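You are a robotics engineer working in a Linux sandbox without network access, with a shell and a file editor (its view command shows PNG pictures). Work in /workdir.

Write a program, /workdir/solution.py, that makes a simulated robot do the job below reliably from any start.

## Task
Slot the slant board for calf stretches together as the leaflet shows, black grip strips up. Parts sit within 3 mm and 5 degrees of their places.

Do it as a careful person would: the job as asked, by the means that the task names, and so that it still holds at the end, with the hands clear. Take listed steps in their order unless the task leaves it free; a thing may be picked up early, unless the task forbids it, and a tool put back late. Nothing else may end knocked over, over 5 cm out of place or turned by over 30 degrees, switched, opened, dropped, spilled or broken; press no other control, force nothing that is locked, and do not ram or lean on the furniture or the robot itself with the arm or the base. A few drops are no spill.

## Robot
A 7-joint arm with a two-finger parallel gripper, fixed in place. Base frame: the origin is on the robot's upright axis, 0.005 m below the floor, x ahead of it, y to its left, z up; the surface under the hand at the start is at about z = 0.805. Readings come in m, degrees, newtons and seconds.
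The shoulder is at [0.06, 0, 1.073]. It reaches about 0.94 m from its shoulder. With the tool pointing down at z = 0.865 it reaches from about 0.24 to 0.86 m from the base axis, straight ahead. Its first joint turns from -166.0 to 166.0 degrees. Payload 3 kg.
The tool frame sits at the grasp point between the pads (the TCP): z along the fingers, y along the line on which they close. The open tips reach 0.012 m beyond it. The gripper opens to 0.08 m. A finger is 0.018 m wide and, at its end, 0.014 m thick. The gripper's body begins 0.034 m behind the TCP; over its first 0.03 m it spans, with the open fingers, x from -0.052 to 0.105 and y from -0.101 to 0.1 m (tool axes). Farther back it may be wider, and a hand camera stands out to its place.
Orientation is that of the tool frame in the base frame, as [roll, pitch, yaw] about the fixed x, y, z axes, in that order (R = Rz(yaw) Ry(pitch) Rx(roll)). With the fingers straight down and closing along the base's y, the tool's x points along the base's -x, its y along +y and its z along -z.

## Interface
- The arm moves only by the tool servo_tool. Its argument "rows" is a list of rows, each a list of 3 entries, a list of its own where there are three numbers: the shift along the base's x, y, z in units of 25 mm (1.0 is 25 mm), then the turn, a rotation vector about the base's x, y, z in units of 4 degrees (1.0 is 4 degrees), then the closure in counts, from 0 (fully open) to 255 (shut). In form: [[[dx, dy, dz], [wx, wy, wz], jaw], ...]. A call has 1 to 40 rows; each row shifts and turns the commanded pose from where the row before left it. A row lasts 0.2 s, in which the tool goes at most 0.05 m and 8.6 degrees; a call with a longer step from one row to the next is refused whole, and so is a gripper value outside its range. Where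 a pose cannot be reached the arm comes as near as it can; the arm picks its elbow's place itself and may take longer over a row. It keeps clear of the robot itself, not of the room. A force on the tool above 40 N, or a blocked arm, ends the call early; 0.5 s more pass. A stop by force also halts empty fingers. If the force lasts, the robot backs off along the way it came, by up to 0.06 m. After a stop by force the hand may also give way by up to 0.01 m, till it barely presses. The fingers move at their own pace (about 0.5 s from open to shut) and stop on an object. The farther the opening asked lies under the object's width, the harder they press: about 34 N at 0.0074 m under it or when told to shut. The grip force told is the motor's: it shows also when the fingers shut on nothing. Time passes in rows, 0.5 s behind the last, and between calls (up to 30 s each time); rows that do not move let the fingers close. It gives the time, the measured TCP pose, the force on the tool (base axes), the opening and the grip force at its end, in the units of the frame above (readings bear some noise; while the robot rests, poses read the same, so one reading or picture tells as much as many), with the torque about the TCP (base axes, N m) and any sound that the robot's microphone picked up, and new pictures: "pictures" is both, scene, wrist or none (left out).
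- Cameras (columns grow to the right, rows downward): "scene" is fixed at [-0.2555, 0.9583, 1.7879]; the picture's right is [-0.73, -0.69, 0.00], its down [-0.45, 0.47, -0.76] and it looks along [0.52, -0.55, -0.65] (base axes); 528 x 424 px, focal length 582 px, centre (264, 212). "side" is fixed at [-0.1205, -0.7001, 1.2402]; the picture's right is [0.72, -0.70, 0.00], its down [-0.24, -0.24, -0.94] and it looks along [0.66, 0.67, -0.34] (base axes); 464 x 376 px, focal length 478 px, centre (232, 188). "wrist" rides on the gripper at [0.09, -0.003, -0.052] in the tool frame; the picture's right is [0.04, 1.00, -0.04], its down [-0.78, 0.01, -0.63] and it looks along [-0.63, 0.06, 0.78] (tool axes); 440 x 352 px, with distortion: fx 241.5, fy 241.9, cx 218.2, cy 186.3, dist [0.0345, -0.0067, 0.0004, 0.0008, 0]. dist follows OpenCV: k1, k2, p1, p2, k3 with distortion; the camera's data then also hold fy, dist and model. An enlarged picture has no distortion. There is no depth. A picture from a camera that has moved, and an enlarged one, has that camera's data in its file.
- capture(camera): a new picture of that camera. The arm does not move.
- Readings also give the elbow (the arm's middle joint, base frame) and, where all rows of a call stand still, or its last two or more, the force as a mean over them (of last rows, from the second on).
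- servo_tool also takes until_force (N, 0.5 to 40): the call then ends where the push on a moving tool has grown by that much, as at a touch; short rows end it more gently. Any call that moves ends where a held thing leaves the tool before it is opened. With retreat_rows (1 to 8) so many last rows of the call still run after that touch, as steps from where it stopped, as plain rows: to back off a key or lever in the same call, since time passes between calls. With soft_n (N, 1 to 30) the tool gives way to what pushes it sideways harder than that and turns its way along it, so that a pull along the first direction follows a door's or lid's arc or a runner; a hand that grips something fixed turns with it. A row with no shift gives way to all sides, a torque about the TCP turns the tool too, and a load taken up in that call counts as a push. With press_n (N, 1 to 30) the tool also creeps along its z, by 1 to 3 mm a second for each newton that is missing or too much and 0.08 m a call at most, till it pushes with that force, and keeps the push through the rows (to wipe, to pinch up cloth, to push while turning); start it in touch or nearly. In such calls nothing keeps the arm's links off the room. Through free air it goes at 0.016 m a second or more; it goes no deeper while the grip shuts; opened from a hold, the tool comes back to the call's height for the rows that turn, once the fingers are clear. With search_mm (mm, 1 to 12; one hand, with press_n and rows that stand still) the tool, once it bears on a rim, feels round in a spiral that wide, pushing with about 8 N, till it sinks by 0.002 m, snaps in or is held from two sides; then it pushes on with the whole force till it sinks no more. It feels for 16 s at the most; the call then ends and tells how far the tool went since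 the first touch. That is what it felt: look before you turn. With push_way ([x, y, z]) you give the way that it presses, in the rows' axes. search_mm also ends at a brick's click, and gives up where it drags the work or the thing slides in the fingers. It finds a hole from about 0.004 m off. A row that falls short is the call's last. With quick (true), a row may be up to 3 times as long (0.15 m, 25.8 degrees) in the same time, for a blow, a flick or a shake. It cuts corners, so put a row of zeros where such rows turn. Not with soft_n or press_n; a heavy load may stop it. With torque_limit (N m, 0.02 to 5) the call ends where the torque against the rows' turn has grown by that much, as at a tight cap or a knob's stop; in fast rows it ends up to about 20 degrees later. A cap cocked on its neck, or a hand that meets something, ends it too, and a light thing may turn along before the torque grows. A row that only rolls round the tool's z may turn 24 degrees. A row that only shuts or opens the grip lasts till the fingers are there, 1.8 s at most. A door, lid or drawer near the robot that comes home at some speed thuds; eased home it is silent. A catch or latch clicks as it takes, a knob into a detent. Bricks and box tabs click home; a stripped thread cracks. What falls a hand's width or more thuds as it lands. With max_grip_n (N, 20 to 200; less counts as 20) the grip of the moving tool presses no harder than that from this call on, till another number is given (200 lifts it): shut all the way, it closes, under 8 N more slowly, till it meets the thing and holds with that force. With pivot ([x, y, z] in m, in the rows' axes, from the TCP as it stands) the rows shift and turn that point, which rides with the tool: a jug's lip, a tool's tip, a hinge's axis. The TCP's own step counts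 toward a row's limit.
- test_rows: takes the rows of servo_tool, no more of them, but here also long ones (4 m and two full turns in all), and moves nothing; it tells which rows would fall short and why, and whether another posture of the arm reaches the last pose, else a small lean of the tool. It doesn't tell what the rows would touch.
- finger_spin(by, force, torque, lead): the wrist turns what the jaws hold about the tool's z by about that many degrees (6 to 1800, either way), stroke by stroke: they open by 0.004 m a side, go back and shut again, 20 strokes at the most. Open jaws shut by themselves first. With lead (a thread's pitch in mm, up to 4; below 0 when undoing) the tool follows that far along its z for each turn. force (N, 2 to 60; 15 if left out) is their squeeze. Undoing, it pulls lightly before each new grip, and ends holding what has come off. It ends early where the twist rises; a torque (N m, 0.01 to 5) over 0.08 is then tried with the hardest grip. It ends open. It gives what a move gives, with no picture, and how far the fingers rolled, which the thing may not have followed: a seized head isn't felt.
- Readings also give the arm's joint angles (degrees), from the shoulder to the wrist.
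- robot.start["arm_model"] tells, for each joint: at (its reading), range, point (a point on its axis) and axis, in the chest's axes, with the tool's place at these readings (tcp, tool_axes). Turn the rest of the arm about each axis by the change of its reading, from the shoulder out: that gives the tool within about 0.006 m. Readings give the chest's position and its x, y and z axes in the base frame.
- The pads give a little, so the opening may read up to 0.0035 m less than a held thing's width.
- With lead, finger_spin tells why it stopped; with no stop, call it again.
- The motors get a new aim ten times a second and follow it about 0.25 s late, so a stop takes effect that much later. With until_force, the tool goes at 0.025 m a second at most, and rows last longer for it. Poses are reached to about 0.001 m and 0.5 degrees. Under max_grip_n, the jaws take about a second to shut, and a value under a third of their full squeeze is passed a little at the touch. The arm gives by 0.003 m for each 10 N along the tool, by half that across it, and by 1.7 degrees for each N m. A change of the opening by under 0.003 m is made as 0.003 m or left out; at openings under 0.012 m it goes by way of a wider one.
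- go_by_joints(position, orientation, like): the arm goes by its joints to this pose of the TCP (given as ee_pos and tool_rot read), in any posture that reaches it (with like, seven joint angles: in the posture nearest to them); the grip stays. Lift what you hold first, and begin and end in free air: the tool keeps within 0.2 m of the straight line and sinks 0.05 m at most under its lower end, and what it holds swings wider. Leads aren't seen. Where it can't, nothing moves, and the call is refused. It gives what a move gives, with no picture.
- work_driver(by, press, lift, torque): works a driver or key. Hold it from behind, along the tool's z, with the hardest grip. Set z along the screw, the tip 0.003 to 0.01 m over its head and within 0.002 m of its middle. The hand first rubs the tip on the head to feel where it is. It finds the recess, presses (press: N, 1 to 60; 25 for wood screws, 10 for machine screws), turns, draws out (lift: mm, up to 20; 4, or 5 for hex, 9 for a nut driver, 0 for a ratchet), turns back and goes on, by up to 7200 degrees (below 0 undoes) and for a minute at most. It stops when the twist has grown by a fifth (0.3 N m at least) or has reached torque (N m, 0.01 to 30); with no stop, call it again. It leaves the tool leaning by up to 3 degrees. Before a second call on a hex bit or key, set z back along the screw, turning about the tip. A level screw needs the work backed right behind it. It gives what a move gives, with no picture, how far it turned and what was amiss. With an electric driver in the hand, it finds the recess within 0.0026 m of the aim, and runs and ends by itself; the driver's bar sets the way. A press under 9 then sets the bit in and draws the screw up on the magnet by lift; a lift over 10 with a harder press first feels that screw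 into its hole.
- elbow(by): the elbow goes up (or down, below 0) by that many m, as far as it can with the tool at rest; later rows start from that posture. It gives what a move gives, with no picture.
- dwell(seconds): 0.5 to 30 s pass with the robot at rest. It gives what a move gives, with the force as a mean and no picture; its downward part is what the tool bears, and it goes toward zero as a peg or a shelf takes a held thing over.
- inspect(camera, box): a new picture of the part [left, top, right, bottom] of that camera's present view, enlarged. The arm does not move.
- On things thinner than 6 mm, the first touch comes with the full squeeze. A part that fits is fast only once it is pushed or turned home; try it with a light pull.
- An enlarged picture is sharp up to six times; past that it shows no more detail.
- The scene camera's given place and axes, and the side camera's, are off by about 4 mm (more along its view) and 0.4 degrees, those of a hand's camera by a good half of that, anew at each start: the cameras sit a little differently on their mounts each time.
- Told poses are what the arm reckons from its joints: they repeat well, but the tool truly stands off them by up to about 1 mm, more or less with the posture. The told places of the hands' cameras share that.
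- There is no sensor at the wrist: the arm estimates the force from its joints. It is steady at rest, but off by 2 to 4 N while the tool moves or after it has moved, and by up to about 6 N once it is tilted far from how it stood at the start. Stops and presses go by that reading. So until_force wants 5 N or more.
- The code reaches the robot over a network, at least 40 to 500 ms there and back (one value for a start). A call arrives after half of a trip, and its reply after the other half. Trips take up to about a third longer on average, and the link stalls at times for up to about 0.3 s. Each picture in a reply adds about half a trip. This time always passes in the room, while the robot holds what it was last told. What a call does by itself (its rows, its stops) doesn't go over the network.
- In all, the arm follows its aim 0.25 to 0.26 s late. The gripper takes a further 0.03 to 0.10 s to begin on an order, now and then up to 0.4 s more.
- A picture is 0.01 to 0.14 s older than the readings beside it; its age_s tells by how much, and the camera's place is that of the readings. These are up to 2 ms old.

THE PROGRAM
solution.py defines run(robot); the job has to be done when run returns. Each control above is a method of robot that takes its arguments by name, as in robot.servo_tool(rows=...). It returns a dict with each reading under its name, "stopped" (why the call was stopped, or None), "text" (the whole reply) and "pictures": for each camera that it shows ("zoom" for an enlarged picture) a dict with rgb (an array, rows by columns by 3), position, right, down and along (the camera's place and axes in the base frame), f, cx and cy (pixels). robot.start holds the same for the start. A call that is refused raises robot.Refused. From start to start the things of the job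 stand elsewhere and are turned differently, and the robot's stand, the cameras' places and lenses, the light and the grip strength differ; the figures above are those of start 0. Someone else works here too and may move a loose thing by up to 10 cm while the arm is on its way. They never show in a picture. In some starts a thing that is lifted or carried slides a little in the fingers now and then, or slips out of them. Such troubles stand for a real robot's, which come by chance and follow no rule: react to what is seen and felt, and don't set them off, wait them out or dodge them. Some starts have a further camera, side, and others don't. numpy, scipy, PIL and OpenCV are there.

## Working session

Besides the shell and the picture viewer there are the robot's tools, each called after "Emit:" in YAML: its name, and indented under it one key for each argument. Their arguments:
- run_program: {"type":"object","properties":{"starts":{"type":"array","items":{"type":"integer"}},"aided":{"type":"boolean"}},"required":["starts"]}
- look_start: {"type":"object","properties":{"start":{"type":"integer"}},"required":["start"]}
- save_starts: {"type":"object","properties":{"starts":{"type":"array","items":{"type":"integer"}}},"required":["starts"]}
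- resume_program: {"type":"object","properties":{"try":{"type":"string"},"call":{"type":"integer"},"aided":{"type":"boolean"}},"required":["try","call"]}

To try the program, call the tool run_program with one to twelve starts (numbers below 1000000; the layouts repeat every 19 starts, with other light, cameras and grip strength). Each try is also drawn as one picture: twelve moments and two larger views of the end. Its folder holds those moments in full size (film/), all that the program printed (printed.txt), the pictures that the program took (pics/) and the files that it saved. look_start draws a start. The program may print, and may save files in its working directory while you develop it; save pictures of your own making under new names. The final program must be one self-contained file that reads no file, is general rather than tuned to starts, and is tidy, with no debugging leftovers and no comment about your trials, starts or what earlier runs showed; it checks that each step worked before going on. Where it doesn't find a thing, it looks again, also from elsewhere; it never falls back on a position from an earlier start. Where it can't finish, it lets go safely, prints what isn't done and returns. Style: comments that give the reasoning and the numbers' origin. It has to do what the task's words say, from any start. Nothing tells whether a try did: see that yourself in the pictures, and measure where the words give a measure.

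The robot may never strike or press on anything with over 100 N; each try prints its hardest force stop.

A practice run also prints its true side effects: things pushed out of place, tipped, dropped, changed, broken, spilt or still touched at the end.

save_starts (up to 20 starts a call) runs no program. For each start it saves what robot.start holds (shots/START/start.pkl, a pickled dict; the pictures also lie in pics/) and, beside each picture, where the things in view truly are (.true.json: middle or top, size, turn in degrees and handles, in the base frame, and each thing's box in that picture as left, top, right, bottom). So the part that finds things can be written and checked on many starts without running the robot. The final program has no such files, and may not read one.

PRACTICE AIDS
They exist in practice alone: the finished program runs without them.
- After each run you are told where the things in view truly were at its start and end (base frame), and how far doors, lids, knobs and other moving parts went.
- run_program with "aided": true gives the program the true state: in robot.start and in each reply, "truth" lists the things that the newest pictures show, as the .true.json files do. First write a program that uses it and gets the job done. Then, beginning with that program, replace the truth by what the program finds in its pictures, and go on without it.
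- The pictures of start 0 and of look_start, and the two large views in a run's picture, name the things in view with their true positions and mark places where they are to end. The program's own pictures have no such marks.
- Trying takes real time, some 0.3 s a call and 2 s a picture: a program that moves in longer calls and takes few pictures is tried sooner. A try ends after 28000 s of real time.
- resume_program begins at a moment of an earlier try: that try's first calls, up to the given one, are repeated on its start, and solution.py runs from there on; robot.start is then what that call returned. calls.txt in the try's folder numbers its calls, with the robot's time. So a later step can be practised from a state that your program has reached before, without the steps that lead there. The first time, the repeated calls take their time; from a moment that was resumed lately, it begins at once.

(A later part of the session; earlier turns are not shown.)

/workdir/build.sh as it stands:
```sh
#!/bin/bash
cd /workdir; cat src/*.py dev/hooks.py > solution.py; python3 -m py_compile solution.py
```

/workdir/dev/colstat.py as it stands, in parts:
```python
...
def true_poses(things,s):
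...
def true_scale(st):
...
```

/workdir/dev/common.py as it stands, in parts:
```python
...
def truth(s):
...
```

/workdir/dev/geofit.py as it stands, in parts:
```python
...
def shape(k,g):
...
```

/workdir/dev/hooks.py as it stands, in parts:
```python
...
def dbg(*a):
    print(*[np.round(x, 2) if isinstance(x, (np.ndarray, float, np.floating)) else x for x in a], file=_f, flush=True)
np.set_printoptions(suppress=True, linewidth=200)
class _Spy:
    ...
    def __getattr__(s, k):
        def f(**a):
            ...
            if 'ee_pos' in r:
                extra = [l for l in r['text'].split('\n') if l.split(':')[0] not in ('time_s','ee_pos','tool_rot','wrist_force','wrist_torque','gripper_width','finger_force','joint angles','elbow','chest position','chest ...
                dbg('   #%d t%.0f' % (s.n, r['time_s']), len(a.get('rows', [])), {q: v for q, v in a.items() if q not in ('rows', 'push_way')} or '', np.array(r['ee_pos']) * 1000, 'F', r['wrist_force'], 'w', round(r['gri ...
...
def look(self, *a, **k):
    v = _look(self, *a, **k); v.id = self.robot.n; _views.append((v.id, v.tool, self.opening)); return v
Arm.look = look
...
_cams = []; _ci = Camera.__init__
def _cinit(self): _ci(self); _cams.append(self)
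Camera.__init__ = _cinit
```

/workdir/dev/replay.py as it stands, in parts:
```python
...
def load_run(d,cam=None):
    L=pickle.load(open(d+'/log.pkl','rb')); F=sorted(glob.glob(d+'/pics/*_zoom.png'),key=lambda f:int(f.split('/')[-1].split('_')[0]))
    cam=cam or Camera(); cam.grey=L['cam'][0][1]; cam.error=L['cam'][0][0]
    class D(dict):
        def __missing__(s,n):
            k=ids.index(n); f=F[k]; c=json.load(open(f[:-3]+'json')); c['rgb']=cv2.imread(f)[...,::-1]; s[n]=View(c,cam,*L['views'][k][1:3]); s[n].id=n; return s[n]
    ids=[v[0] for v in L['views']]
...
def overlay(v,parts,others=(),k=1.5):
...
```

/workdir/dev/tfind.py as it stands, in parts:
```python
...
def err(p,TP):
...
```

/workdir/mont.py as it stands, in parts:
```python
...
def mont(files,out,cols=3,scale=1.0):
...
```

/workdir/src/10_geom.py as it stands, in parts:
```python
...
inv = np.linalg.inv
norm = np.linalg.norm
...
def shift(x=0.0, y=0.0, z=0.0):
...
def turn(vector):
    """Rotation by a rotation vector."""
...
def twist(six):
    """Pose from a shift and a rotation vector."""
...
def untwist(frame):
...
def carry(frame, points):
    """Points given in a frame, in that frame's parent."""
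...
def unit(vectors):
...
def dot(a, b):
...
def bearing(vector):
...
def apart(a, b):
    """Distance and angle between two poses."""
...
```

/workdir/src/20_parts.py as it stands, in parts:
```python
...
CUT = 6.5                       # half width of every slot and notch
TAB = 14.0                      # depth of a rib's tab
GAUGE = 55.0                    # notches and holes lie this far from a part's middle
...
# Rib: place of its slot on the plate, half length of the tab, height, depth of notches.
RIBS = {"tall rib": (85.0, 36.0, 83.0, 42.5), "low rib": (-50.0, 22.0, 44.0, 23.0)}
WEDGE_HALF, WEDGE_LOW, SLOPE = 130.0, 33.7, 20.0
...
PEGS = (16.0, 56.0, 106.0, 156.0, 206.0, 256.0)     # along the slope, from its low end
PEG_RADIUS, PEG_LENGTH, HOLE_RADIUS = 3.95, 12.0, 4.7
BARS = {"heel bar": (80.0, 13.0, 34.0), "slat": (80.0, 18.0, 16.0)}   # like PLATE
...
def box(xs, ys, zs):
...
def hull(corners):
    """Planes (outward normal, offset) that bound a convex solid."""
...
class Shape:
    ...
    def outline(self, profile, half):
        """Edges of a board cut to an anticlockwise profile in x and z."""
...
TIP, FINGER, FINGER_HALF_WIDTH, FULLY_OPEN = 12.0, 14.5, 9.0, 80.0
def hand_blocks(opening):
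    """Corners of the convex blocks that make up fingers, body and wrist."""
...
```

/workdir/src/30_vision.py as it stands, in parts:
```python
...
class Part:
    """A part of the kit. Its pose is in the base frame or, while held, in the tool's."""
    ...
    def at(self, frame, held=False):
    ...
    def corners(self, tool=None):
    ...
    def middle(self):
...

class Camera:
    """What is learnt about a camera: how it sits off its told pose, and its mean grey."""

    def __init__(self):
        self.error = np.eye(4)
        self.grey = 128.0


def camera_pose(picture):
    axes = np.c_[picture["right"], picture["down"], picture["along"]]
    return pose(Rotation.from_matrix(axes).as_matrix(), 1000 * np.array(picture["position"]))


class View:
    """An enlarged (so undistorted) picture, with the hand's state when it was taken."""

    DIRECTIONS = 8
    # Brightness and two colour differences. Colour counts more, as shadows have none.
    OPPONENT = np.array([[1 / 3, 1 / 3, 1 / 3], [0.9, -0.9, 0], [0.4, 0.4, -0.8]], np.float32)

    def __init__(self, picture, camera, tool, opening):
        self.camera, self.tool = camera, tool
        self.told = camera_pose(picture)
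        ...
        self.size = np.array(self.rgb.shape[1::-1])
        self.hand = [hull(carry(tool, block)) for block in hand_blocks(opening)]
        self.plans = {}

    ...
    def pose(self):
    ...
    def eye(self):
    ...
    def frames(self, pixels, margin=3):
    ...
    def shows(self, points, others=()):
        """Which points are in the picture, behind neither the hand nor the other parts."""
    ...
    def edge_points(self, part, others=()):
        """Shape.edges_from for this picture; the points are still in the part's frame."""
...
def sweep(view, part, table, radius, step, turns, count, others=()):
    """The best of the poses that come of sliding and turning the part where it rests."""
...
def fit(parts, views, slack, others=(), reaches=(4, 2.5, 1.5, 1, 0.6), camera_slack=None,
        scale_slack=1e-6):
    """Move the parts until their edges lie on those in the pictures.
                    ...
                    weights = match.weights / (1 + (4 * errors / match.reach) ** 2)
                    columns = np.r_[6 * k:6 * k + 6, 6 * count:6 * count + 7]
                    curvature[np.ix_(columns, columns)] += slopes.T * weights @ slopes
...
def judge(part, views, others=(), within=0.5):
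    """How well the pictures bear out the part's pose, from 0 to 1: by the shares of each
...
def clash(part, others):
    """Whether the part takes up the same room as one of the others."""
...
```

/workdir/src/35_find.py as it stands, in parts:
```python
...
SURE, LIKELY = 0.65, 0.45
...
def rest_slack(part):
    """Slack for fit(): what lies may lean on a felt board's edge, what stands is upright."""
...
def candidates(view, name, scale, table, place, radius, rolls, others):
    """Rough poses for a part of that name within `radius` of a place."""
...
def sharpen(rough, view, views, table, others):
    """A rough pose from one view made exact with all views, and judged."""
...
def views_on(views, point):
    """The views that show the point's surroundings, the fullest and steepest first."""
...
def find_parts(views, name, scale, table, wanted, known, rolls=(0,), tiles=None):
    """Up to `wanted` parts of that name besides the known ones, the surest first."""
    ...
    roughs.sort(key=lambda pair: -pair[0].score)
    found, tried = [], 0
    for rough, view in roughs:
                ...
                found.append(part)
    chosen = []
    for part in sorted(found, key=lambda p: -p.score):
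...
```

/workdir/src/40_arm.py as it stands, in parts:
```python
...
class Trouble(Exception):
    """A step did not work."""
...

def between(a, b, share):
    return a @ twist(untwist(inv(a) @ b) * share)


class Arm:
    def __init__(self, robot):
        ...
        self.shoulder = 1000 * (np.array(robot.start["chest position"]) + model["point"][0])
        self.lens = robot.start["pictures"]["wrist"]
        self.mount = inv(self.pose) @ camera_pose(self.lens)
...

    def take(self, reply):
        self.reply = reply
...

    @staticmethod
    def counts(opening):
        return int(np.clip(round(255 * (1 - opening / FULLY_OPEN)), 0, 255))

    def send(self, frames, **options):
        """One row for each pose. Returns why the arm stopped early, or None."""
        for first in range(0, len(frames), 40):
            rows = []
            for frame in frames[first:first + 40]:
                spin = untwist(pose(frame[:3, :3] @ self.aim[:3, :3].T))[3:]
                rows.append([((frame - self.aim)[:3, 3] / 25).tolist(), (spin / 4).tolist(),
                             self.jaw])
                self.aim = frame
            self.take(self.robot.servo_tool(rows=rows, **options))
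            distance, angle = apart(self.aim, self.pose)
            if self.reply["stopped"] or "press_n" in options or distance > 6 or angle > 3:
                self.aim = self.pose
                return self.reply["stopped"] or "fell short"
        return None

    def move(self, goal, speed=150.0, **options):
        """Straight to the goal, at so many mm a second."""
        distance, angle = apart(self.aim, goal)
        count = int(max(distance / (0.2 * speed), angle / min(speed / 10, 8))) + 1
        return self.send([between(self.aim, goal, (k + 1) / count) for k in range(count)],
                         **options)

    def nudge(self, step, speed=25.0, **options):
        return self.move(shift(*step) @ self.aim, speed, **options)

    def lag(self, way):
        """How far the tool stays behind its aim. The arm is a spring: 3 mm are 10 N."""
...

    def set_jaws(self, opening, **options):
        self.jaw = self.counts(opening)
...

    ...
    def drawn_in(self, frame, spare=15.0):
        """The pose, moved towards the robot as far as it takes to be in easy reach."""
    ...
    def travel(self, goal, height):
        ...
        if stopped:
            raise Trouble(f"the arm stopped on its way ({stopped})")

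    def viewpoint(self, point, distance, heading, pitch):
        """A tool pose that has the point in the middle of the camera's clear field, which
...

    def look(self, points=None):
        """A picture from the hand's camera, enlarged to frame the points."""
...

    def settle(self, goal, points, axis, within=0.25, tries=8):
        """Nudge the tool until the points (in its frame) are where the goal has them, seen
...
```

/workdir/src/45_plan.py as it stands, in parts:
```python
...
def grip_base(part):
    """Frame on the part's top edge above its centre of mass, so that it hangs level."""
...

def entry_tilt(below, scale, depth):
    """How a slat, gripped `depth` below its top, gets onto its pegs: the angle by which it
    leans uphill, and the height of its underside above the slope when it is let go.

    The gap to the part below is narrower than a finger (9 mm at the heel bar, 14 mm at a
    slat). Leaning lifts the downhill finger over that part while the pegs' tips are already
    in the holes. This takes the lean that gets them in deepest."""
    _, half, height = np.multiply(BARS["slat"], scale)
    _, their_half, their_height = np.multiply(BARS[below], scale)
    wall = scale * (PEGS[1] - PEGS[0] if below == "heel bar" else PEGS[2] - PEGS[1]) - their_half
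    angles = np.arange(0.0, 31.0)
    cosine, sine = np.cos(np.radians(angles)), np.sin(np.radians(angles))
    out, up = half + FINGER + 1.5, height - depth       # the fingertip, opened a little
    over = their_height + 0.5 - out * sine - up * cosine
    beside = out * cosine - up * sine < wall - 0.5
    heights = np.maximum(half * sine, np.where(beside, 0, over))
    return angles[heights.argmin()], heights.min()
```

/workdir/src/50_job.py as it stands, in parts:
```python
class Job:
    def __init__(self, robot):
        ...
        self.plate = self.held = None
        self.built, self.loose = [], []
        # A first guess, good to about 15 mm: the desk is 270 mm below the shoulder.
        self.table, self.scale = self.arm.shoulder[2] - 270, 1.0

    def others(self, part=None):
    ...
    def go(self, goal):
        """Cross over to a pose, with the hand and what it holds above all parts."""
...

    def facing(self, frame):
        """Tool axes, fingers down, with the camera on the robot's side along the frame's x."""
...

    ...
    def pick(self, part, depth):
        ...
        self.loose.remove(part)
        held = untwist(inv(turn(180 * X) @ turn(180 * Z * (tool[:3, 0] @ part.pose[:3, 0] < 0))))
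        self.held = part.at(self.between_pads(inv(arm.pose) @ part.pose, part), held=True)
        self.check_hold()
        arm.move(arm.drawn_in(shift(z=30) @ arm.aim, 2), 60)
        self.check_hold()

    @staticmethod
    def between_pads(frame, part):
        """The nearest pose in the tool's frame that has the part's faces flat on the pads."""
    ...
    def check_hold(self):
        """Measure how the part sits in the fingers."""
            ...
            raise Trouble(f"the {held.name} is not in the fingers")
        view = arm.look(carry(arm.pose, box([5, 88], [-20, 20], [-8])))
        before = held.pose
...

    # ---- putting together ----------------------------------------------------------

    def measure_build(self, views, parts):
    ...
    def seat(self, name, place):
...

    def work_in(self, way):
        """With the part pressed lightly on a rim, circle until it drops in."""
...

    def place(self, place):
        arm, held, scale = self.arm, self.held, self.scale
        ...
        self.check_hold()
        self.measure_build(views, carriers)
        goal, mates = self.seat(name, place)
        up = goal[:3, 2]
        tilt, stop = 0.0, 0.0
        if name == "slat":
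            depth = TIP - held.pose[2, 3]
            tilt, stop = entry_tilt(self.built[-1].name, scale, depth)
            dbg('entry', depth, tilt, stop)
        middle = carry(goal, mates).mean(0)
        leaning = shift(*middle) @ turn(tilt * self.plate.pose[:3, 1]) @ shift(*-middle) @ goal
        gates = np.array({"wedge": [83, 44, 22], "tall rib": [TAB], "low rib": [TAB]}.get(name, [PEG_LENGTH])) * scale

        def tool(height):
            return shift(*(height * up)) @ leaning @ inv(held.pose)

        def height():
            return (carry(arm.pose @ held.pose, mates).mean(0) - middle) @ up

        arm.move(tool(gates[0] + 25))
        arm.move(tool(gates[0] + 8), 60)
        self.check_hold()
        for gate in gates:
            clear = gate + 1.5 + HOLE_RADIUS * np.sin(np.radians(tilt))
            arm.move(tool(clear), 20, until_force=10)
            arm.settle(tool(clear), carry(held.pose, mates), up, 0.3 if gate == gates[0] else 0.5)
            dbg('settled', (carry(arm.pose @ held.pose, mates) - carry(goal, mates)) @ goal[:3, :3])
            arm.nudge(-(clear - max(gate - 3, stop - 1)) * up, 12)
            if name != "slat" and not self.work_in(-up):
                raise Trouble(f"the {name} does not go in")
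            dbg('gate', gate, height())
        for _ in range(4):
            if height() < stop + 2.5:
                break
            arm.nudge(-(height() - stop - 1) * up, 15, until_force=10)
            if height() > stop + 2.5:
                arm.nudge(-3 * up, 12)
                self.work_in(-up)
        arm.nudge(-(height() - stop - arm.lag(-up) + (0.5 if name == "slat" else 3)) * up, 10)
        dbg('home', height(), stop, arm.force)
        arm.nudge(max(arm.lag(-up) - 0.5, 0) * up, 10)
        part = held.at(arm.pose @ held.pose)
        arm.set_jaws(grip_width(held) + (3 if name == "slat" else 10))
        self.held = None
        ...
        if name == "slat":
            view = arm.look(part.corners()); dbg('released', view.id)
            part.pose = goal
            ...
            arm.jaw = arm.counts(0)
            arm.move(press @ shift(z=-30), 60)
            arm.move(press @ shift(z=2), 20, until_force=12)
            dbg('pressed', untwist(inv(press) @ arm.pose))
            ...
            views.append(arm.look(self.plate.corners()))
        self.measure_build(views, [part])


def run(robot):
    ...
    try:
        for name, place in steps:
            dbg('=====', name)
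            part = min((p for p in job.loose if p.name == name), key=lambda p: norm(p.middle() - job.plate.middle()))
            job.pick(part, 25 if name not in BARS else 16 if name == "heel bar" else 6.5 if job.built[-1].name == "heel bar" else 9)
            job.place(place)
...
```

```bash
cd /workdir && python3 - <<'E'
import re
p='src/20_parts.py'; s=open(p).read()
s=s.replace('TAB = 14.0 ','TAB = 12.0 ').replace('(85.0, 36.0, 83.0, 42.5)','(85.0, 36.0, 85.0, 42.5)').replace('(-50.0, 22.0, 44.0, 23.0)','(-50.0, 22.0, 46.0, 23.0)')
open(p,'w').write(s)
E
grep -v '^   #' runs/008_start0/trace.txt | head -16 | cut -c1-160; cat > dev/t5.py <<'E'
from replay import *
L,D,ids,cam=load_run('/workdir/runs/008_start0'); V=[D[i] for i in ids[12:21]]; print(ids[12:21])
s=1.053; TP=true_poses(truth(0),s); table=805
W=[Part(n,F,s) for n,F,_ in TP if n=='wedge']; known=[Part(n,F,s) for n,F,_ in TP if n!='wedge']
ims=[]
for w in W:
    vs=views_on(V,w.middle())[:3]; print([v.id for v in vs])
    fit([w],vs,rest_slack(w),known); print(w.middle(),judge(w,vs,known),judge(w,vs,known+W))
for tile in [(680,160,835)]:
  for v in views_on(V,np.array(tile))[:3]:
    for r in candidates(v,'wedge',s,table,tile,95,(0,),known): 
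        p=sharpen(r,v,views_on(V,r.middle())[:3],table,known)
        print(v.id,round(float(r.score),2),r.middle(),np.round(err(r,TP),1),round(p.score,2),np.round(err(p,TP),1))
    ims.append(overlay(v,W,k=1))
mont(ims,'/workdir/pics/a.png',3)
E
cd dev && python3 t5.py
```

```text
plates [(np.float32(0.52), array([504., 132., 826.]), np.float64(1.0264854256877294)), (np.float32(0.58), array([485., 145., 827.]), np.float64(0.90472323137952
plate 0.9 [500.45 128.54 826.33   0.05  -0.1  -78.2 ] 105.24 [-0.59 -0.09  1.57  0.15  0.17 -0.08]
touch -0.26 [-0.9 -0.9  5.2]
plate 0.9 [500.47 128.54 826.48   0.05  -0.08 -78.2 ] 105.27 [-0.6   0.07  1.37  0.17  0.18 -0.09]
found tall rib 0.86 [ 509.58 -170.71  866.92] 9.17 0.23
found heel bar 0.89 [ 504.89 -254.17  831.79] 165.79 0.61
found low rib 0.64 [ 498.55 -102.92  845.23] 9.1 0.09
found slat 0.9 [442.65 470.5  823.55] 173.14 0.39
found slat 0.88 [410.1  380.32 821.81] 168.29 0.55
found slat 0.74 [443.97 531.8  823.36] -0.26 2.83
found slat 0.7 [ 556.68 -426.36  813.03] 11.96 1.49
found slat 0.63 [452.66 636.14 815.51] 4.95 1.93
found wedge 0.79 [726.45 168.37 884.33] 98.07 0.19
found wedge 0.48 [ 628.69 -212.65  884.45] 99.11 0.35
===== tall rib
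examine tall rib 0.82 [-0.35  0.63  0.51  0.18  0.11 -0.03] [48, 50]
[30, 32, 34, 36, 38, 40, 42, 44, 46]
[38, 36, 40]
[653.6  157.75 884.14] 0.88306624 0.88306624
[38, 36, 40]
[726.46 168.32 884.28] 0.803427 0.803427
38 0.74 [655.   155.   880.78] [4.8 1. ] 0.88 [0.7 0.1]
38 0.68 [725.   165.   880.78] [4.5 1. ] 0.79 [0.7 0.1]
38 0.66 [655.   180.   880.78] [ 22.3 172. ] 0.33 [ 21.7 172.1]
36 0.72 [730.   170.   880.78] [5.5 1. ] 0.79 [0.6 0.1]
36 0.7 [655.   155.   880.78] [4.8 1. ] 0.88 [0.7 0.1]
36 0.68 [620.    85.   880.78] [80.2  4. ] 0.36 [77.8  4.2]
40 0.81 [730.   165.   880.78] [5.9 1. ] 0.79 [0.6 0.1]
40 0.76 [655.   155.   880.78] [ 4.8 -2. ] 0.88 [0.7 0.1]
40 0.69 [605.   210.   880.78] [ 70.8 175. ] 0.36 [ 56.9 177.3]
```

View /workdir/pics/a.png

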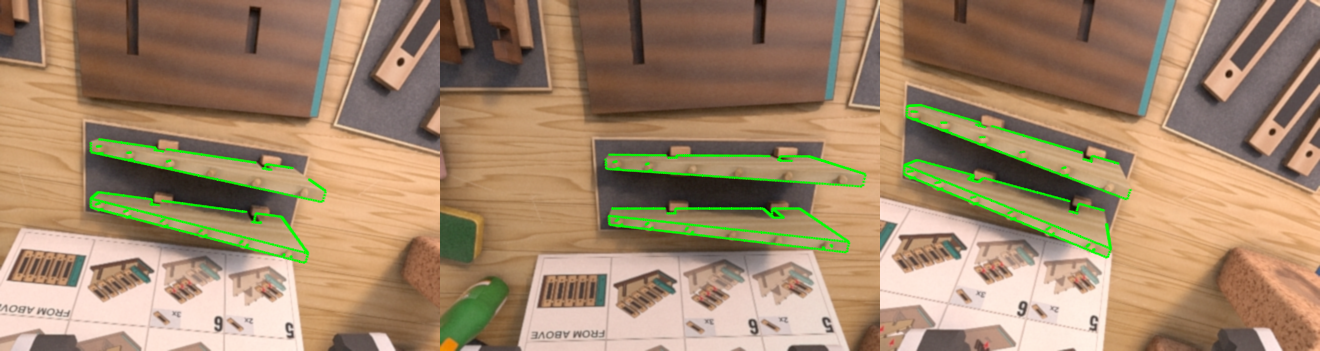

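```bash
cd /workdir && python3 - <<'E'
p='src/35_find.py'; s=open(p).read()
a=s.index("    found, tried = [], 0"); b=s.index("    chosen = []")
s=s[:a]+'''    found, tried = [], []
    for rough, view in roughs:
        sure = [part for part in found if part.score > SURE]
        if len(sure) >= wanted or len(tried) >= 50 or rough.score < 0.15:
            break
        again = any(np.less(apart(rough.pose, frame), (6, 4)).all() for frame in tried)
        if not again and not clash(rough, list(known) + sure):
            tried.append(rough.pose)
            near = [view] + [v for v in views_on(views, rough.middle()) if v is not view][:2]
            part = sharpen(rough, view, near, table, list(known) + sure)
            part.rank = len(tried)
            if -20 < part.corners()[:, 2].min() - table < 30:
                found.append(part)
'''+s[b:]
open(p,'w').write(s)
E
cat > dev/t6.py <<'E'
from replay import *
for d in sys.argv[1:]:
    st=int(d.split('start')[1]); L,D,ids,cam=load_run('/workdir/runs/'+d); V=[D[i] for i in ids[12:21]]
    s=true_scale(st); TP=true_poses(truth(st),s); P=[Part(n,F,s) for n,F,_ in TP if n=='plate']; table=P[0].pose[2,3]-20*s
    F=P[0].pose; way=F[:3,1]*np.sign(F[:3,1]@F[:3,3]); desk=shift(*F[:2,3],table)@turn(bearing(way)*Z)
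    tiles = carry(desk, box([-120, 60, 240], np.arange(-630, 631, 180), [30])); o=''; t0=time.time()
    for n,k in (('tall rib',1),('heel bar',1),('low rib',1),('slat',5),('wedge',2)):
        Q=find_parts(V,n,s,table,k+1,P,tiles=tiles); P+=Q[:k]
        o+=' %s:'%n[:2]+' '.join('%d/%d%s'%(p.score*100,p.rank,'' if err(p,TP)[0]<6 and abs(err(p,TP)[1])<3 else '(X%d)'%err(p,TP)[0]) for p in Q)
    print(st,o,'%.0fs'%(time.time()-t0),flush=True)
E
cd dev; python3 t6.py 008_start0 007_start0 007_start13 & (cd /workdir/dev; python3 t6.py 007_start14 007_start17); wait
```

```text
14  ta:80/1 he:81/1 lo:88/1 sl:82/3 75/2 70/1 48/36(X262) we:61/38 46/45(X537) 25s
0  ta:84/1 50/33(X413) he:89/1 lo:66/1 46/5(X275) sl:89/2 89/3 73/1 70/5 62/4 we:87/24 79/2 62/40(X730) 37s
17  ta:85/1 he:94/1 lo:80/2 46/17(X375) sl:88/1 83/3 82/2 we:85/1 80/17 64/29(X670) 25s
0  ta:53/11(X131) he: lo:45/29(X390) sl:89/3 87/2 76/1 62/4 we:82/23 74/6 52/2(X350) 21s
13  ta:86/1 he:94/1 lo:76/1 49/14(X629) sl:89/39 76/2 70/1 67/3 49/4 we:79/2 74/1 57/10(X368) 24s
```

```bash
cd /workdir/dev && cat > t7.py <<'E'
from replay import *
ims=[]
for d in sys.argv[1:]:
    st=int(d.split('start')[1]); L,D,ids,cam=load_run('/workdir/runs/'+d); V=[D[i] for i in ids[12:21]]
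    s=true_scale(st); TP=true_poses(truth(st),s); P=[Part(n,F,s) for n,F,_ in TP if n!='wedge']; pl=[p for p in P if p.name=='plate'][0]; table=pl.pose[2,3]-20*s
    F=pl.pose; way=F[:3,1]*np.sign(F[:3,1]@F[:3,3]); desk=shift(*F[:2,3],table)@turn(bearing(way)*Z)
    tiles = carry(desk, box([-120, 60, 240], np.arange(-630, 631, 180), [30]))
    for p in find_parts(V,'wedge',s,table,3,P,tiles=tiles):
        if p.score<.7:
            vs=views_on(V,p.middle())[:3]; print(d,p.score,p.middle(),len(vs),[len(v.edge_points(p)[0]) for v in vs]); ims.append(overlay(vs[0] if vs else V[0],[p],k=.9))
mont(ims,'/workdir/pics/a.png',3)
E
python3 t7.py 008_start0 007_start13 007_start14 007_start17
```

```text
008_start0 0.62069386 [ 578.56 -568.84  877.34] 1 [289]
007_start13 0.5878582 [549.22 111.94 876.57] 1 [262]
007_start14 0.61326563 [642.8  597.76 878.23] 1 [417]
007_start14 0.513783 [117.   815.07 883.98] 1 [485]
007_start17 0.6427243 [-238.39  700.39  863.99] 1 [287]
```

View /workdir/pics/a.png

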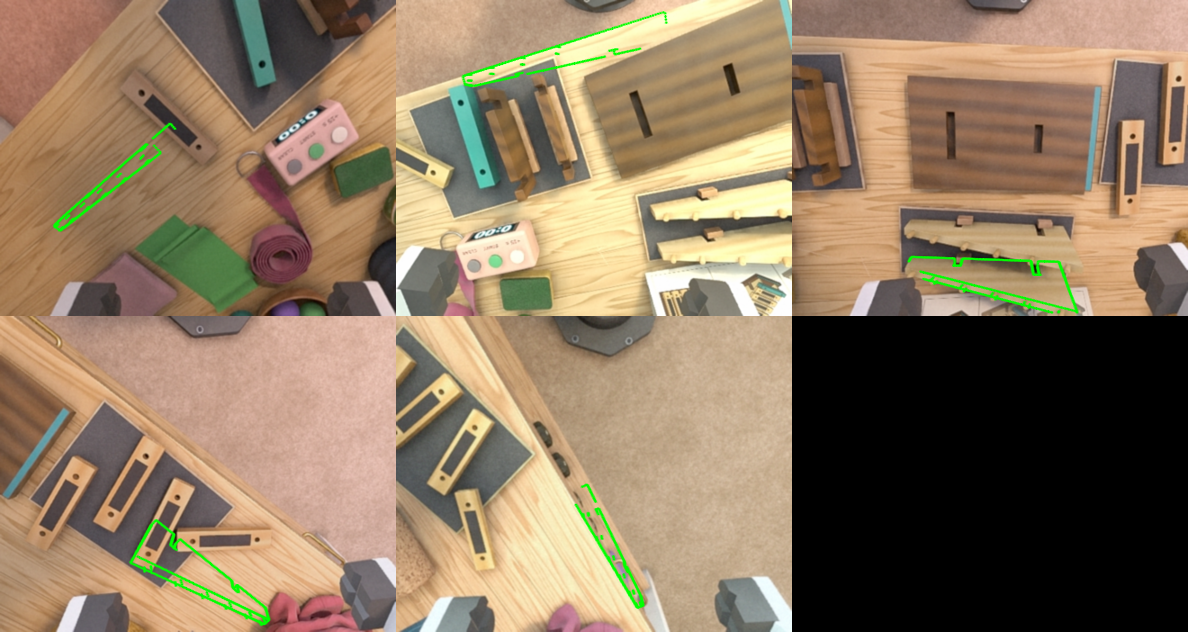

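```bash
cd /workdir && python3 - <<'E'
def sub(p,a,b,new):
    s=open(p).read(); i=s.index(a); j=s.index(b,i) if b else len(s); open(p,'w').write(s[:i]+new+s[j:])
def rep(p,a,b):
    s=open(p).read(); assert s.count(a)==1,(p,a,s.count(a)); open(p,'w').write(s.replace(a,b))
p='src/35_find.py'
sub(p,"            near = [view] +","            part.rank",'''            near = [v for v in views if v is view or v.shows(rough.corners()).mean() > 0.6]
            near.sort(key=lambda v: norm(v.eye - view.eye))
            part = sharpen(rough, view, near[:4], table, list(known) + sure)
            # In a single view the grain of the desk can pass for almost any outline.
            part.score *= 1 if len(near) > 1 else 0.7
''')
p='src/30_vision.py'
sub(p,"class Camera:","def camera_pose",'''class Camera:
    """A camera's lens, how it sits off its told pose, and the mean grey of its pictures."""

    def __init__(self, name="wrist", picture=None):
        self.name, self.lens = name, picture
        self.error = np.eye(4)
        self.grey = 128.0

    def crop(self, points):
        """The box of pixels that frames the points, given in the camera's frame."""
        lens = self.lens
        size = np.array(lens["rgb"].shape[1::-1])
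        ratio = np.clip(points[:, :2] / np.maximum(points[:, 2:], 1), -1.3, 1.3)
        bulge = 1 + lens.get("dist", [0])[0] * dot(ratio, ratio)[:, None]
        pixels = ratio * bulge * lens["f"] + (lens["cx"], lens["cy"])
        low, high = np.clip([pixels.min(0) - 8, pixels.max(0) + 8], 0, size)
        half = size * np.clip(((high - low) / size).max(), 0.2, 1) / 2
        middle = np.clip((low + high) / 2, half, size - half)
        return [int(value) for value in (*(middle - half), *(middle + half))]


''')
rep(p,"def __init__(self, picture, camera, tool, opening):","def __init__(self, picture, camera, tool, robot_blocks):")
rep(p,"self.hand = [hull(carry(tool, block)) for block in hand_blocks(opening)]","self.hand = [hull(block) for block in robot_blocks]")
rep(p,"""                    columns = np.r_""","""                    # However sharp the picture, the model is no better than some 0.3 mm.
                    weights = weights / (1 + (0.3 * match.per_mm) ** 2)
                    columns = np.r_""")
p='src/40_arm.py'
sub(p,'        self.lens = robot.start','    def take','''        pictures = robot.start["pictures"]
        self.mount = inv(self.pose) @ camera_pose(pictures["wrist"])
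        self.camera = Camera("wrist", pictures["wrist"])

''')
sub(p,'    def send(','    def move(','''    def send(self, frames, **options):
        """One row for each pose. Returns why the arm stopped early, or None."""
        for first in range(0, len(frames), 40):
            path = [self.aim] + frames[first:first + 40]
            rows = [[((b - a)[:3, 3] / 25).tolist(), (untwist(b @ inv(a))[3:] / 4).tolist(), self.jaw]
                    for a, b in zip(path, path[1:])]
            self.take(self.robot.servo_tool(rows=rows, **options))
            self.aim = path[-1]
            if self.reply["stopped"]:
                # The commanded pose is then on the path, as far along as the tool got.
                self.aim = min((between(a, b, share) for a, b in zip(path, path[1:])
                                for share in np.linspace(0, 1, 21)),
                               key=lambda frame: norm(apart(frame, self.pose)))
                self.rezero()
                return self.reply["stopped"]
        return None

    def rezero(self):
        """With no load on the tool, its aim can't be far from where it is."""
        if np.greater(apart(self.aim, self.pose), (2.5, 1.5)).any():
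            dbg('rezero', untwist(inv(self.aim) @ self.pose))
            self.aim = self.pose

''')
rep(p,'''def between(a, b, share):
    return a @ twist(untwist(inv(a) @ b) * share)''','''def between(a, b, share):
    return a @ twist(untwist(inv(a) @ b) * share)''')
sub(p,'    def lag(','    def set_jaws','''    def feel_in(self, way):
        """Press along the way and feel round for the opening, then take the load off."""
        before = self.pose
        self.send([self.aim] * 2, press_n=10, search_mm=4, push_way=way.tolist())
        # The aim has crept along with the tool, and the arm gives by 3 mm under these 10 N.
        self.aim = shift(*((self.pose - before)[:3, 3] + 3 * way)) @ self.aim
        self.nudge(-3 * way)

''')
rep(p,'''            raise Trouble(f"the arm stopped on its way ({stopped})")
''','''            raise Trouble(f"the arm stopped on its way ({stopped})")
        self.rezero()
''')
sub(p,'    def look(','    def settle','''    def look(self, points, camera=None):
        """A picture enlarged to frame the points, from a fixed camera or else the hand's."""
        blocks = [carry(self.pose, block) for block in hand_blocks(self.opening)]
        if camera:
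            place = camera_pose(camera.lens) @ camera.error
            cube = box([-1, 1], [-1, 1], [-1, 1])
            joints = self.shoulder, 1000 * np.array(self.reply["elbow"]), carry(self.pose, -230 * Z)
            blocks += [np.r_[a + 65 * cube, b + 65 * cube] for a, b in zip(joints, joints[1:])]
            blocks.append(carry(self.pose, box([0, 112], [-24, 24], [-90, -38])))
        else:
            camera, place = self.camera, self.pose @ self.mount
        reply = self.robot.inspect(camera=camera.name, box=camera.crop(carry(inv(place), points)))
        return View(reply["pictures"]["zoom"], camera, self.pose, blocks)

''')
sub(p,'    def settle',None,'''    def settle(self, goal, points, axis):
        """Nudge the tool until the points (in its frame) are within 0.35 mm of where the goal
        has them, seen along the axis. The joints stick and then jump, so this may take
        a few goes."""
        for _ in range(6):
            misses = carry(goal, points) - carry(self.pose, points)
            misses -= np.outer(misses @ axis, axis)
            if norm(misses, axis=1).max() < 0.35:
                return
            spin = untwist(goal @ inv(self.pose))[3:] @ axis
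            middle = carry(self.pose, points).mean(0)
            self.send([shift(*(middle + 0.6 * misses.mean(0))) @ turn(0.6 * spin * axis)
                       @ shift(*-middle) @ self.aim])

''')
p='src/45_plan.py'
sub(p,'def entry_tilt',None,'''def entry_tilt(below, scale, depth):
    """How a slat, gripped `depth` below its top, gets onto its pegs: the angle by which it
    leans uphill, and the height of its underside above the slope when it is let go.

    The gap to the part below is narrower than a finger (9 mm at the heel bar, 14 mm at a
    slat). Leaning lifts the downhill fingertip over that part while the pegs are already in
    the holes. This is the least lean that gets them half in, or else as deep as they go."""
    _, half, height = np.multiply(BARS["slat"], scale)
    _, their_half, their_height = np.multiply(BARS[below], scale)
    wall = scale * (PEGS[1] - PEGS[0] if below == "heel bar" else PEGS[2] - PEGS[1]) - their_half
    angles = np.radians(np.arange(36))
    over = their_height + 0.5 - (height - depth) / np.cos(angles) - wall * np.tan(angles)
    heights = np.maximum(half * np.sin(angles), over).clip(scale * PEG_LENGTH / 2)
    return np.degrees(angles[heights.argmin()]), heights.min()

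''')
p='src/50_job.py'
rep(p,'''        self.built, self.loose = [], []
''','''        self.built, self.loose, self.cameras = [], [], []
''')
rep(p,'''    def facing(self''','''    def calibrate_fixed_cameras(self):
        """Line up the room's cameras with the plate; they are told about 10 mm off there."""
        plate, middle = self.plate, self.plate.pose[:3, 3]
        for name, picture in self.arm.robot.start["pictures"].items():
            if name != "wrist":
                camera = Camera(name, picture)
                around = carry(inv(camera_pose(picture)), middle + box([-200, 200], [-200, 200], [0]))
                left, top, right, bottom = camera.crop(around)
                camera.grey = np.mean(picture["rgb"][top:bottom, left:right])
                view = self.arm.look(plate.corners(), camera)
                seen = sweep(view, plate, middle[2], 72, 3, [0], 1)[0]
                told, true = unit(carry(inv(view.pose), [seen.pose[:3, 3], middle]))
                camera.error = turn(np.degrees(np.cross(told, true)))
                fit([plate], [view], 1e-4, reaches=(6, 4, 2.5, 1.5, 1),
                    camera_slack=[4, 4, 15, 0.4, 0.4, 0.4])
                dbg('camera', name, judge(plate, [view]), untwist(camera.error), view.id)
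                if judge(plate, [view]) > LIKELY:
                    self.cameras.append(camera)

    def fixed_views(self, points):
        return [self.arm.look(points, camera) for camera in self.cameras]

    def facing(self''')
sub(p,"        held = untwist(inv(turn(180 * X)","    @staticmethod\n    def between_pads",'''        self.held = part.at(self.between_pads(inv(arm.pose) @ part.pose, part), held=True)
        self.held.score = 1
        arm.move(arm.drawn_in(shift(z=30) @ arm.aim, 2), 60)

''')
sub(p,"        view = arm.look(carry(arm.pose, box([5, 88]","    # ---- putting",'''        views = [arm.look(carry(arm.pose, box([5, 88], [-20, 20], [-8])))]
        views += self.fixed_views(held.corners(arm.pose))
        for some in (views[:1], views[:2], views[::2], views):
            seen = held.at(held.pose, held=True)
            fit([seen], some, [5, 0.2, 5, 0.3, 5, 0.3], self.others(held), reaches=(4, 3, 2, 1, 0.6))
            dbg('hold', len(some), [round(judge(q, [v], self.others(held)), 2) for q in (held, seen) for v in some], untwist(inv(held.pose @ grip_base(held)) @ seen.pose @ grip_base(held)), [v.id for v in some])
        gone = norm(seen.corners(arm.pose) - held.corners(arm.pose), axis=1).max()
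        if gone > 1.5 and judge(seen, views, self.others(held)) > judge(held, views, self.others(held)) + 0.1:
            dbg('SLID', gone)
            held.pose = self.between_pads(seen.pose, held)

''')
sub(p,"    def work_in","    def place","")
sub(p,"        self.check_hold()\n        self.measure_build(views, carriers)","        part = held.at(arm.pose @ held.pose)",'''        self.measure_build(views, carriers)
        goal, mates = self.seat(name, place)
        up = goal[:3, 2]
        tilt, stop = 0.0, 0.0
        if name == "slat":
            depth = TIP - held.pose[2, 3]
            tilt, stop = entry_tilt(self.built[-1].name, scale, depth)
            dbg('entry', depth, tilt, stop)
        middle = carry(goal, mates).mean(0)
        leaning = shift(*middle) @ turn(tilt * self.plate.pose[:3, 1]) @ shift(*-middle) @ goal
        gates = np.array({"wedge": [85, 46, 43, 23], "tall rib": [TAB], "low rib": [TAB]}.get(name, [PEG_LENGTH])) * scale

        def tool(height):
            return shift(*(height * up)) @ leaning @ inv(held.pose)

        def height():
            return (carry(arm.pose @ held.pose, mates).mean(0) - middle) @ up

        def lower(end):
            """Quickly in between, but at 7 mm a second where the part may meet something."""
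            start = height()
            levels = [start]
            while levels[-1] > end:
                near = abs(np.r_[gates, stop] + 2 - levels[-1]).min() < 5
                levels.append(max(levels[-1] - (1.4 if near else 4.5), end))
            return arm.send([shift(*(level - start) * up) @ arm.aim for level in levels[1:]], until_force=7)

        arm.move(tool(gates[0] + 30))
        arm.move(tool(gates[0] + 15), 60)
        self.check_hold()
        clear = gates[0] + 2 + HOLE_RADIUS * np.sin(np.radians(tilt))
        arm.move(tool(clear), 25, until_force=8)
        arm.settle(tool(clear), carry(held.pose, mates), up)
        dbg('settled', ((carry(arm.pose @ held.pose, mates) - carry(goal, mates)) @ goal[:3, :3]).ravel())
        for _ in range(5):
            lower(stop - (0.3 if name == "slat" else 3))
            dbg('lowered', ((carry(arm.pose @ held.pose, mates) - carry(goal, mates)) @ goal[:3, :3]).ravel(), stop)
            if height() < stop + 2:
                break
            arm.feel_in(-up)
            dbg('felt', ((carry(arm.pose @ held.pose, mates) - carry(goal, mates)) @ goal[:3, :3]).ravel(), stop)
        else:
            raise Trouble(f"the {name} does not go in")
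''')
rep(p,'''(3 if name == "slat" else 10))''','''10)''')
rep(p,'''view = arm.look(part.corners()); dbg('released', view.id)''','''dbg('released', [v.id for v in self.fixed_views(part.corners())])''')
rep(p,'''arm.move(press @ shift(z=-30), 60)
            arm.move(press @ shift(z=2), 20, until_force=12)''','''arm.move(press @ shift(z=-25), 60)
            arm.move(press @ shift(z=3), 15, until_force=10)''')
rep(p,'''        self.measure_build(views, [part])''','''        self.measure_build(views, [part])
        q = part.at(part.pose); more = views + self.fixed_views(part.corners())
        fit([q], more, [1, 1, 1, 1, 1, 1], self.others(part)); dbg('   with fixed', [round(judge(q, [v], self.others(part)), 2) for v in more], untwist(inv(self.plate.pose @ part.place) @ q.pose))''')
rep(p,'''    try:
        for name, place''','''    job.calibrate_fixed_cameras()
    try:
        for name, place''')
rep(p,'6.5 if job.built[-1].name == "heel bar" else 9','8 if job.built[-1].name == "heel bar" else 10')
p='dev/hooks.py'
rep(p,"_views.append((v.id, v.tool, self.opening))","_views.append((v.id, v.tool, self.opening, _cams.index(v.camera), v.hand))")
rep(p,"def _cinit(self): _ci(self); _cams.append(self)","def _cinit(self, *a): _ci(self, *a); _cams.append(self)")
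rep(p,"'chest position','chest axes')]","'chest position','chest axes','mean force',\"joints allow a turn about the tool's z of\")]")
rep(p,"np.set_printoptions(suppress=True, linewidth=200)","np.set_printoptions(suppress=True, linewidth=200, legacy='1.25')")
p='dev/replay.py'
rep(p,"cam=cam or Camera(); cam.grey=L['cam'][0][1]; cam.error=L['cam'][0][0]","cams=[Camera() for _ in L['cam']]; cam=cams[0]\n    for c,(e,g) in zip(cams,L['cam']): c.error,c.grey=e,g")
rep(p,"s[n]=View(c,cam,*L['views'][k][1:3]); s[n].id=n; return s[n]","w=L['views'][k]; s[n]=View(c,cams[w[3]] if len(w)>3 else cam,w[1],[carry(w[1],b) for b in hand_blocks(w[2])]); s[n].id=n\n            if len(w)>3: s[n].hand=w[4]\n            return s[n]")
E
cat > dev/ed.py <<'E'
def sub(p,a,b,new):
    p='/workdir/'+p; s=open(p).read(); i=s.index(a); j=s.index(b,i) if b else len(s); open(p,'w').write(s[:i]+new+s[j:])
def rep(p,a,b):
    p='/workdir/'+p; s=open(p).read(); assert s.count(a)==1,(p,a,s.count(a)); open(p,'w').write(s.replace(a,b))
E
./build.sh; cd dev; python3 t6.py 008_start0
```

```text
0  ta:85/1 46/34(X329) he:85/1 lo:66/1 48/45(X414) sl:91/3 89/2 73/1 73/5 62/4 we:86/24 79/2 59/22(X447) 35s
```

Emit:
run_program:
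  starts: [0,5]

```text
start 0: the program ran to its end; ended at 154 s after 64 calls; force stops 0; side effects: none; picture: runs/009_start0/film.png
truly, at the start (base frame, m): base plate middle [0.5, 0.128, 0.816], turned -78.0 degrees; low cross rib middle [0.499, -0.103, 0.846], turned 99.0 degrees; tall cross rib middle [0.509, -0.17, 0.867], turned 99.0 degrees; wedge side middle [0.653, 0.158, 0.884], turned 98.0 degrees; wedge side middle [0.726, 0.168, 0.884], turned 98.0 degrees; heel bar middle [0.505, -0.254, 0.832], turned 76.0 degrees; tread slat middle [0.444, 0.531, 0.822], turned 90.0 degrees; tread slat middle [0.443, 0.47, 0.822], turned 83.0 degrees; tread slat middle [0.41, 0.38, 0.822], turned -102.0 degrees; tread slat middle [0.453, 0.637, 0.814], turned -86.0 degrees; tread slat middle [0.556, -0.426, 0.814], turned -78.0 degrees; rib board middle [0.515, -0.207, 0.817], turned -81.0 degrees; add key middle [0.703, -0.217, 0.864], slid to -0.0 (shut 0.0, open 0.002); start key middle [0.707, -0.257, 0.864], slid to -0.0 (shut 0.0, open 0.002); clear key middle [0.712, -0.296, 0.864], slid to -0.0 (shut 0.0, open 0.002); hold timer middle [0.702, -0.257, 0.834], turned -84.0 degrees
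truly, at the end (base frame, m): base plate middle [0.5, 0.128, 0.816], turned -78.0 degrees; low cross rib middle [0.499, -0.103, 0.846], turned 99.0 degrees; tall cross rib middle [0.528, -0.006, 0.833], turned 101.0 degrees; wedge side middle [0.653, 0.158, 0.884], turned 98.0 degrees; wedge side middle [0.726, 0.168, 0.884], turned 98.0 degrees; heel bar middle [0.505, -0.254, 0.832], turned 76.0 degrees; tread slat middle [0.444, 0.531, 0.822], turned 90.0 degrees; tread slat middle [0.443, 0.47, 0.822], turned 83.0 degrees; tread slat middle [0.41, 0.38, 0.822], turned -102.0 degrees; tread slat middle [0.453, 0.637, 0.814], turned -86.0 degrees; tread slat middle [0.556, -0.426, 0.814], turned -78.0 degrees; wedge board middle [0.69, 0.163, 0.818], turned -82.0 degrees; rib board middle [0.515, -0.207, 0.817], turned -81.0 degrees; middle bench drawer middle [0.55, 0.124, 0.674], slid to 0.0359 (shut 0.0, open 0.36); add key middle [0.703, -0.217, 0.864], slid to -0.0 (shut 0.0, open 0.002); start key middle [0.707, -0.257, 0.864], slid to -0.0 (shut 0.0, open 0.002)
truly, parts that move: add key slides from 0 (shut) to 2 (open) mm: -0 at the start, -0 to -0 on the way, -0 at the end; start key slides from 0 (shut) to 2 (open) mm: -0 at the start, -0 to -0 on the way, -0 at the end; clear key slides from 0 (shut) to 2 (open) mm: -0 at the start, -0 to -0 on the way, -0 at the end; mat spray trigger turns from 0 (shut) to 20 (open) degrees: -0 at the start, -0 to -0 on the way, -0 at the end; middle bench drawer slides from 0 (shut) to 360 (open) mm: 35.9 at the start, 35.9 to 35.9 on the way, 35.9 at the end
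the tall rib is not in the fingers

start 5: the program ran to its end; ended at 331 s after 162 calls; force stops 0; side effects: sb side is still touched; picture: runs/009_start5/film.png
truly, at the start (base frame, m): base plate middle [0.525, 0.199, 0.804], turned -85.0 degrees; low cross rib middle [0.531, -0.013, 0.834], turned 93.0 degrees; tall cross rib middle [0.534, -0.079, 0.854], turned 93.0 degrees; wedge side middle [0.685, 0.203, 0.871], turned 100.0 degrees; wedge side middle [0.755, 0.215, 0.871], turned 100.0 degrees; heel bar middle [0.546, -0.125, 0.82], turned 104.0 degrees; tread slat middle [0.473, 0.66, 0.808], turned 41.0 degrees; tread slat middle [0.47, 0.537, 0.811], turned 88.0 degrees; tread slat middle [0.49, 0.48, 0.811], turned 89.0 degrees; tread slat middle [0.474, 0.424, 0.811], turned 92.0 degrees; tread slat middle [0.556, -0.234, 0.811], turned -120.0 degrees; tread board middle [0.49, 0.51, 0.798], turned -91.0 degrees
truly, at the end (base frame, m): base plate middle [0.526, 0.189, 0.804], turned -92.0 degrees; low cross rib middle [0.528, 0.243, 0.833], turned 88.0 degrees; tall cross rib middle [0.523, 0.107, 0.854], turned 88.0 degrees; wedge side middle [0.449, 0.204, 0.915], turned -91.0 degrees; wedge side middle [0.756, 0.215, 0.871], turned 100.0 degrees; heel bar middle [0.546, -0.125, 0.82], turned 104.0 degrees; tread slat middle [0.473, 0.66, 0.808], turned 41.0 degrees; tread slat middle [0.47, 0.537, 0.811], turned 88.0 degrees; tread slat middle [0.49, 0.48, 0.811], turned 89.0 degrees; tread slat middle [0.474, 0.424, 0.811], turned 92.0 degrees; tread slat middle [0.556, -0.234, 0.811], turned -120.0 degrees; wedge board middle [0.72, 0.209, 0.806], turned -80.0 degrees; middle bench drawer middle [0.607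, 0.201, 0.663], slid to 0.0 (shut 0.0, open 0.36); rib board middle [0.536, -0.115, 0.805], turned -87.0 degrees; tread board middle [0.49, 0.51, 0.798], turned -91.0 degrees; add key middle [0.72, -0.146, 0.853], slid to -0.0 (shut 0.0, open 0.002)
truly, parts that move: add key slides from 0 (shut) to 2 (open) mm: -0 at the start, -0 to -0 on the way, -0 at the end; start key slides from 0 (shut) to 2 (open) mm: -0 at the start, -0 to -0 on the way, -0 at the end; clear key slides from 0 (shut) to 2 (open) mm: -0 at the start, -0 to -0 on the way, -0 at the end; middle bench drawer slides from 0 (shut) to 360 (open) mm: 0 at the start, 0 to 0 on the way, 0 at the end; mat spray trigger turns from 0 (shut) to 20 (open) degrees: -0 at the start, -0 to -0 on the way, -0 at the end
the wedge does not go in
```

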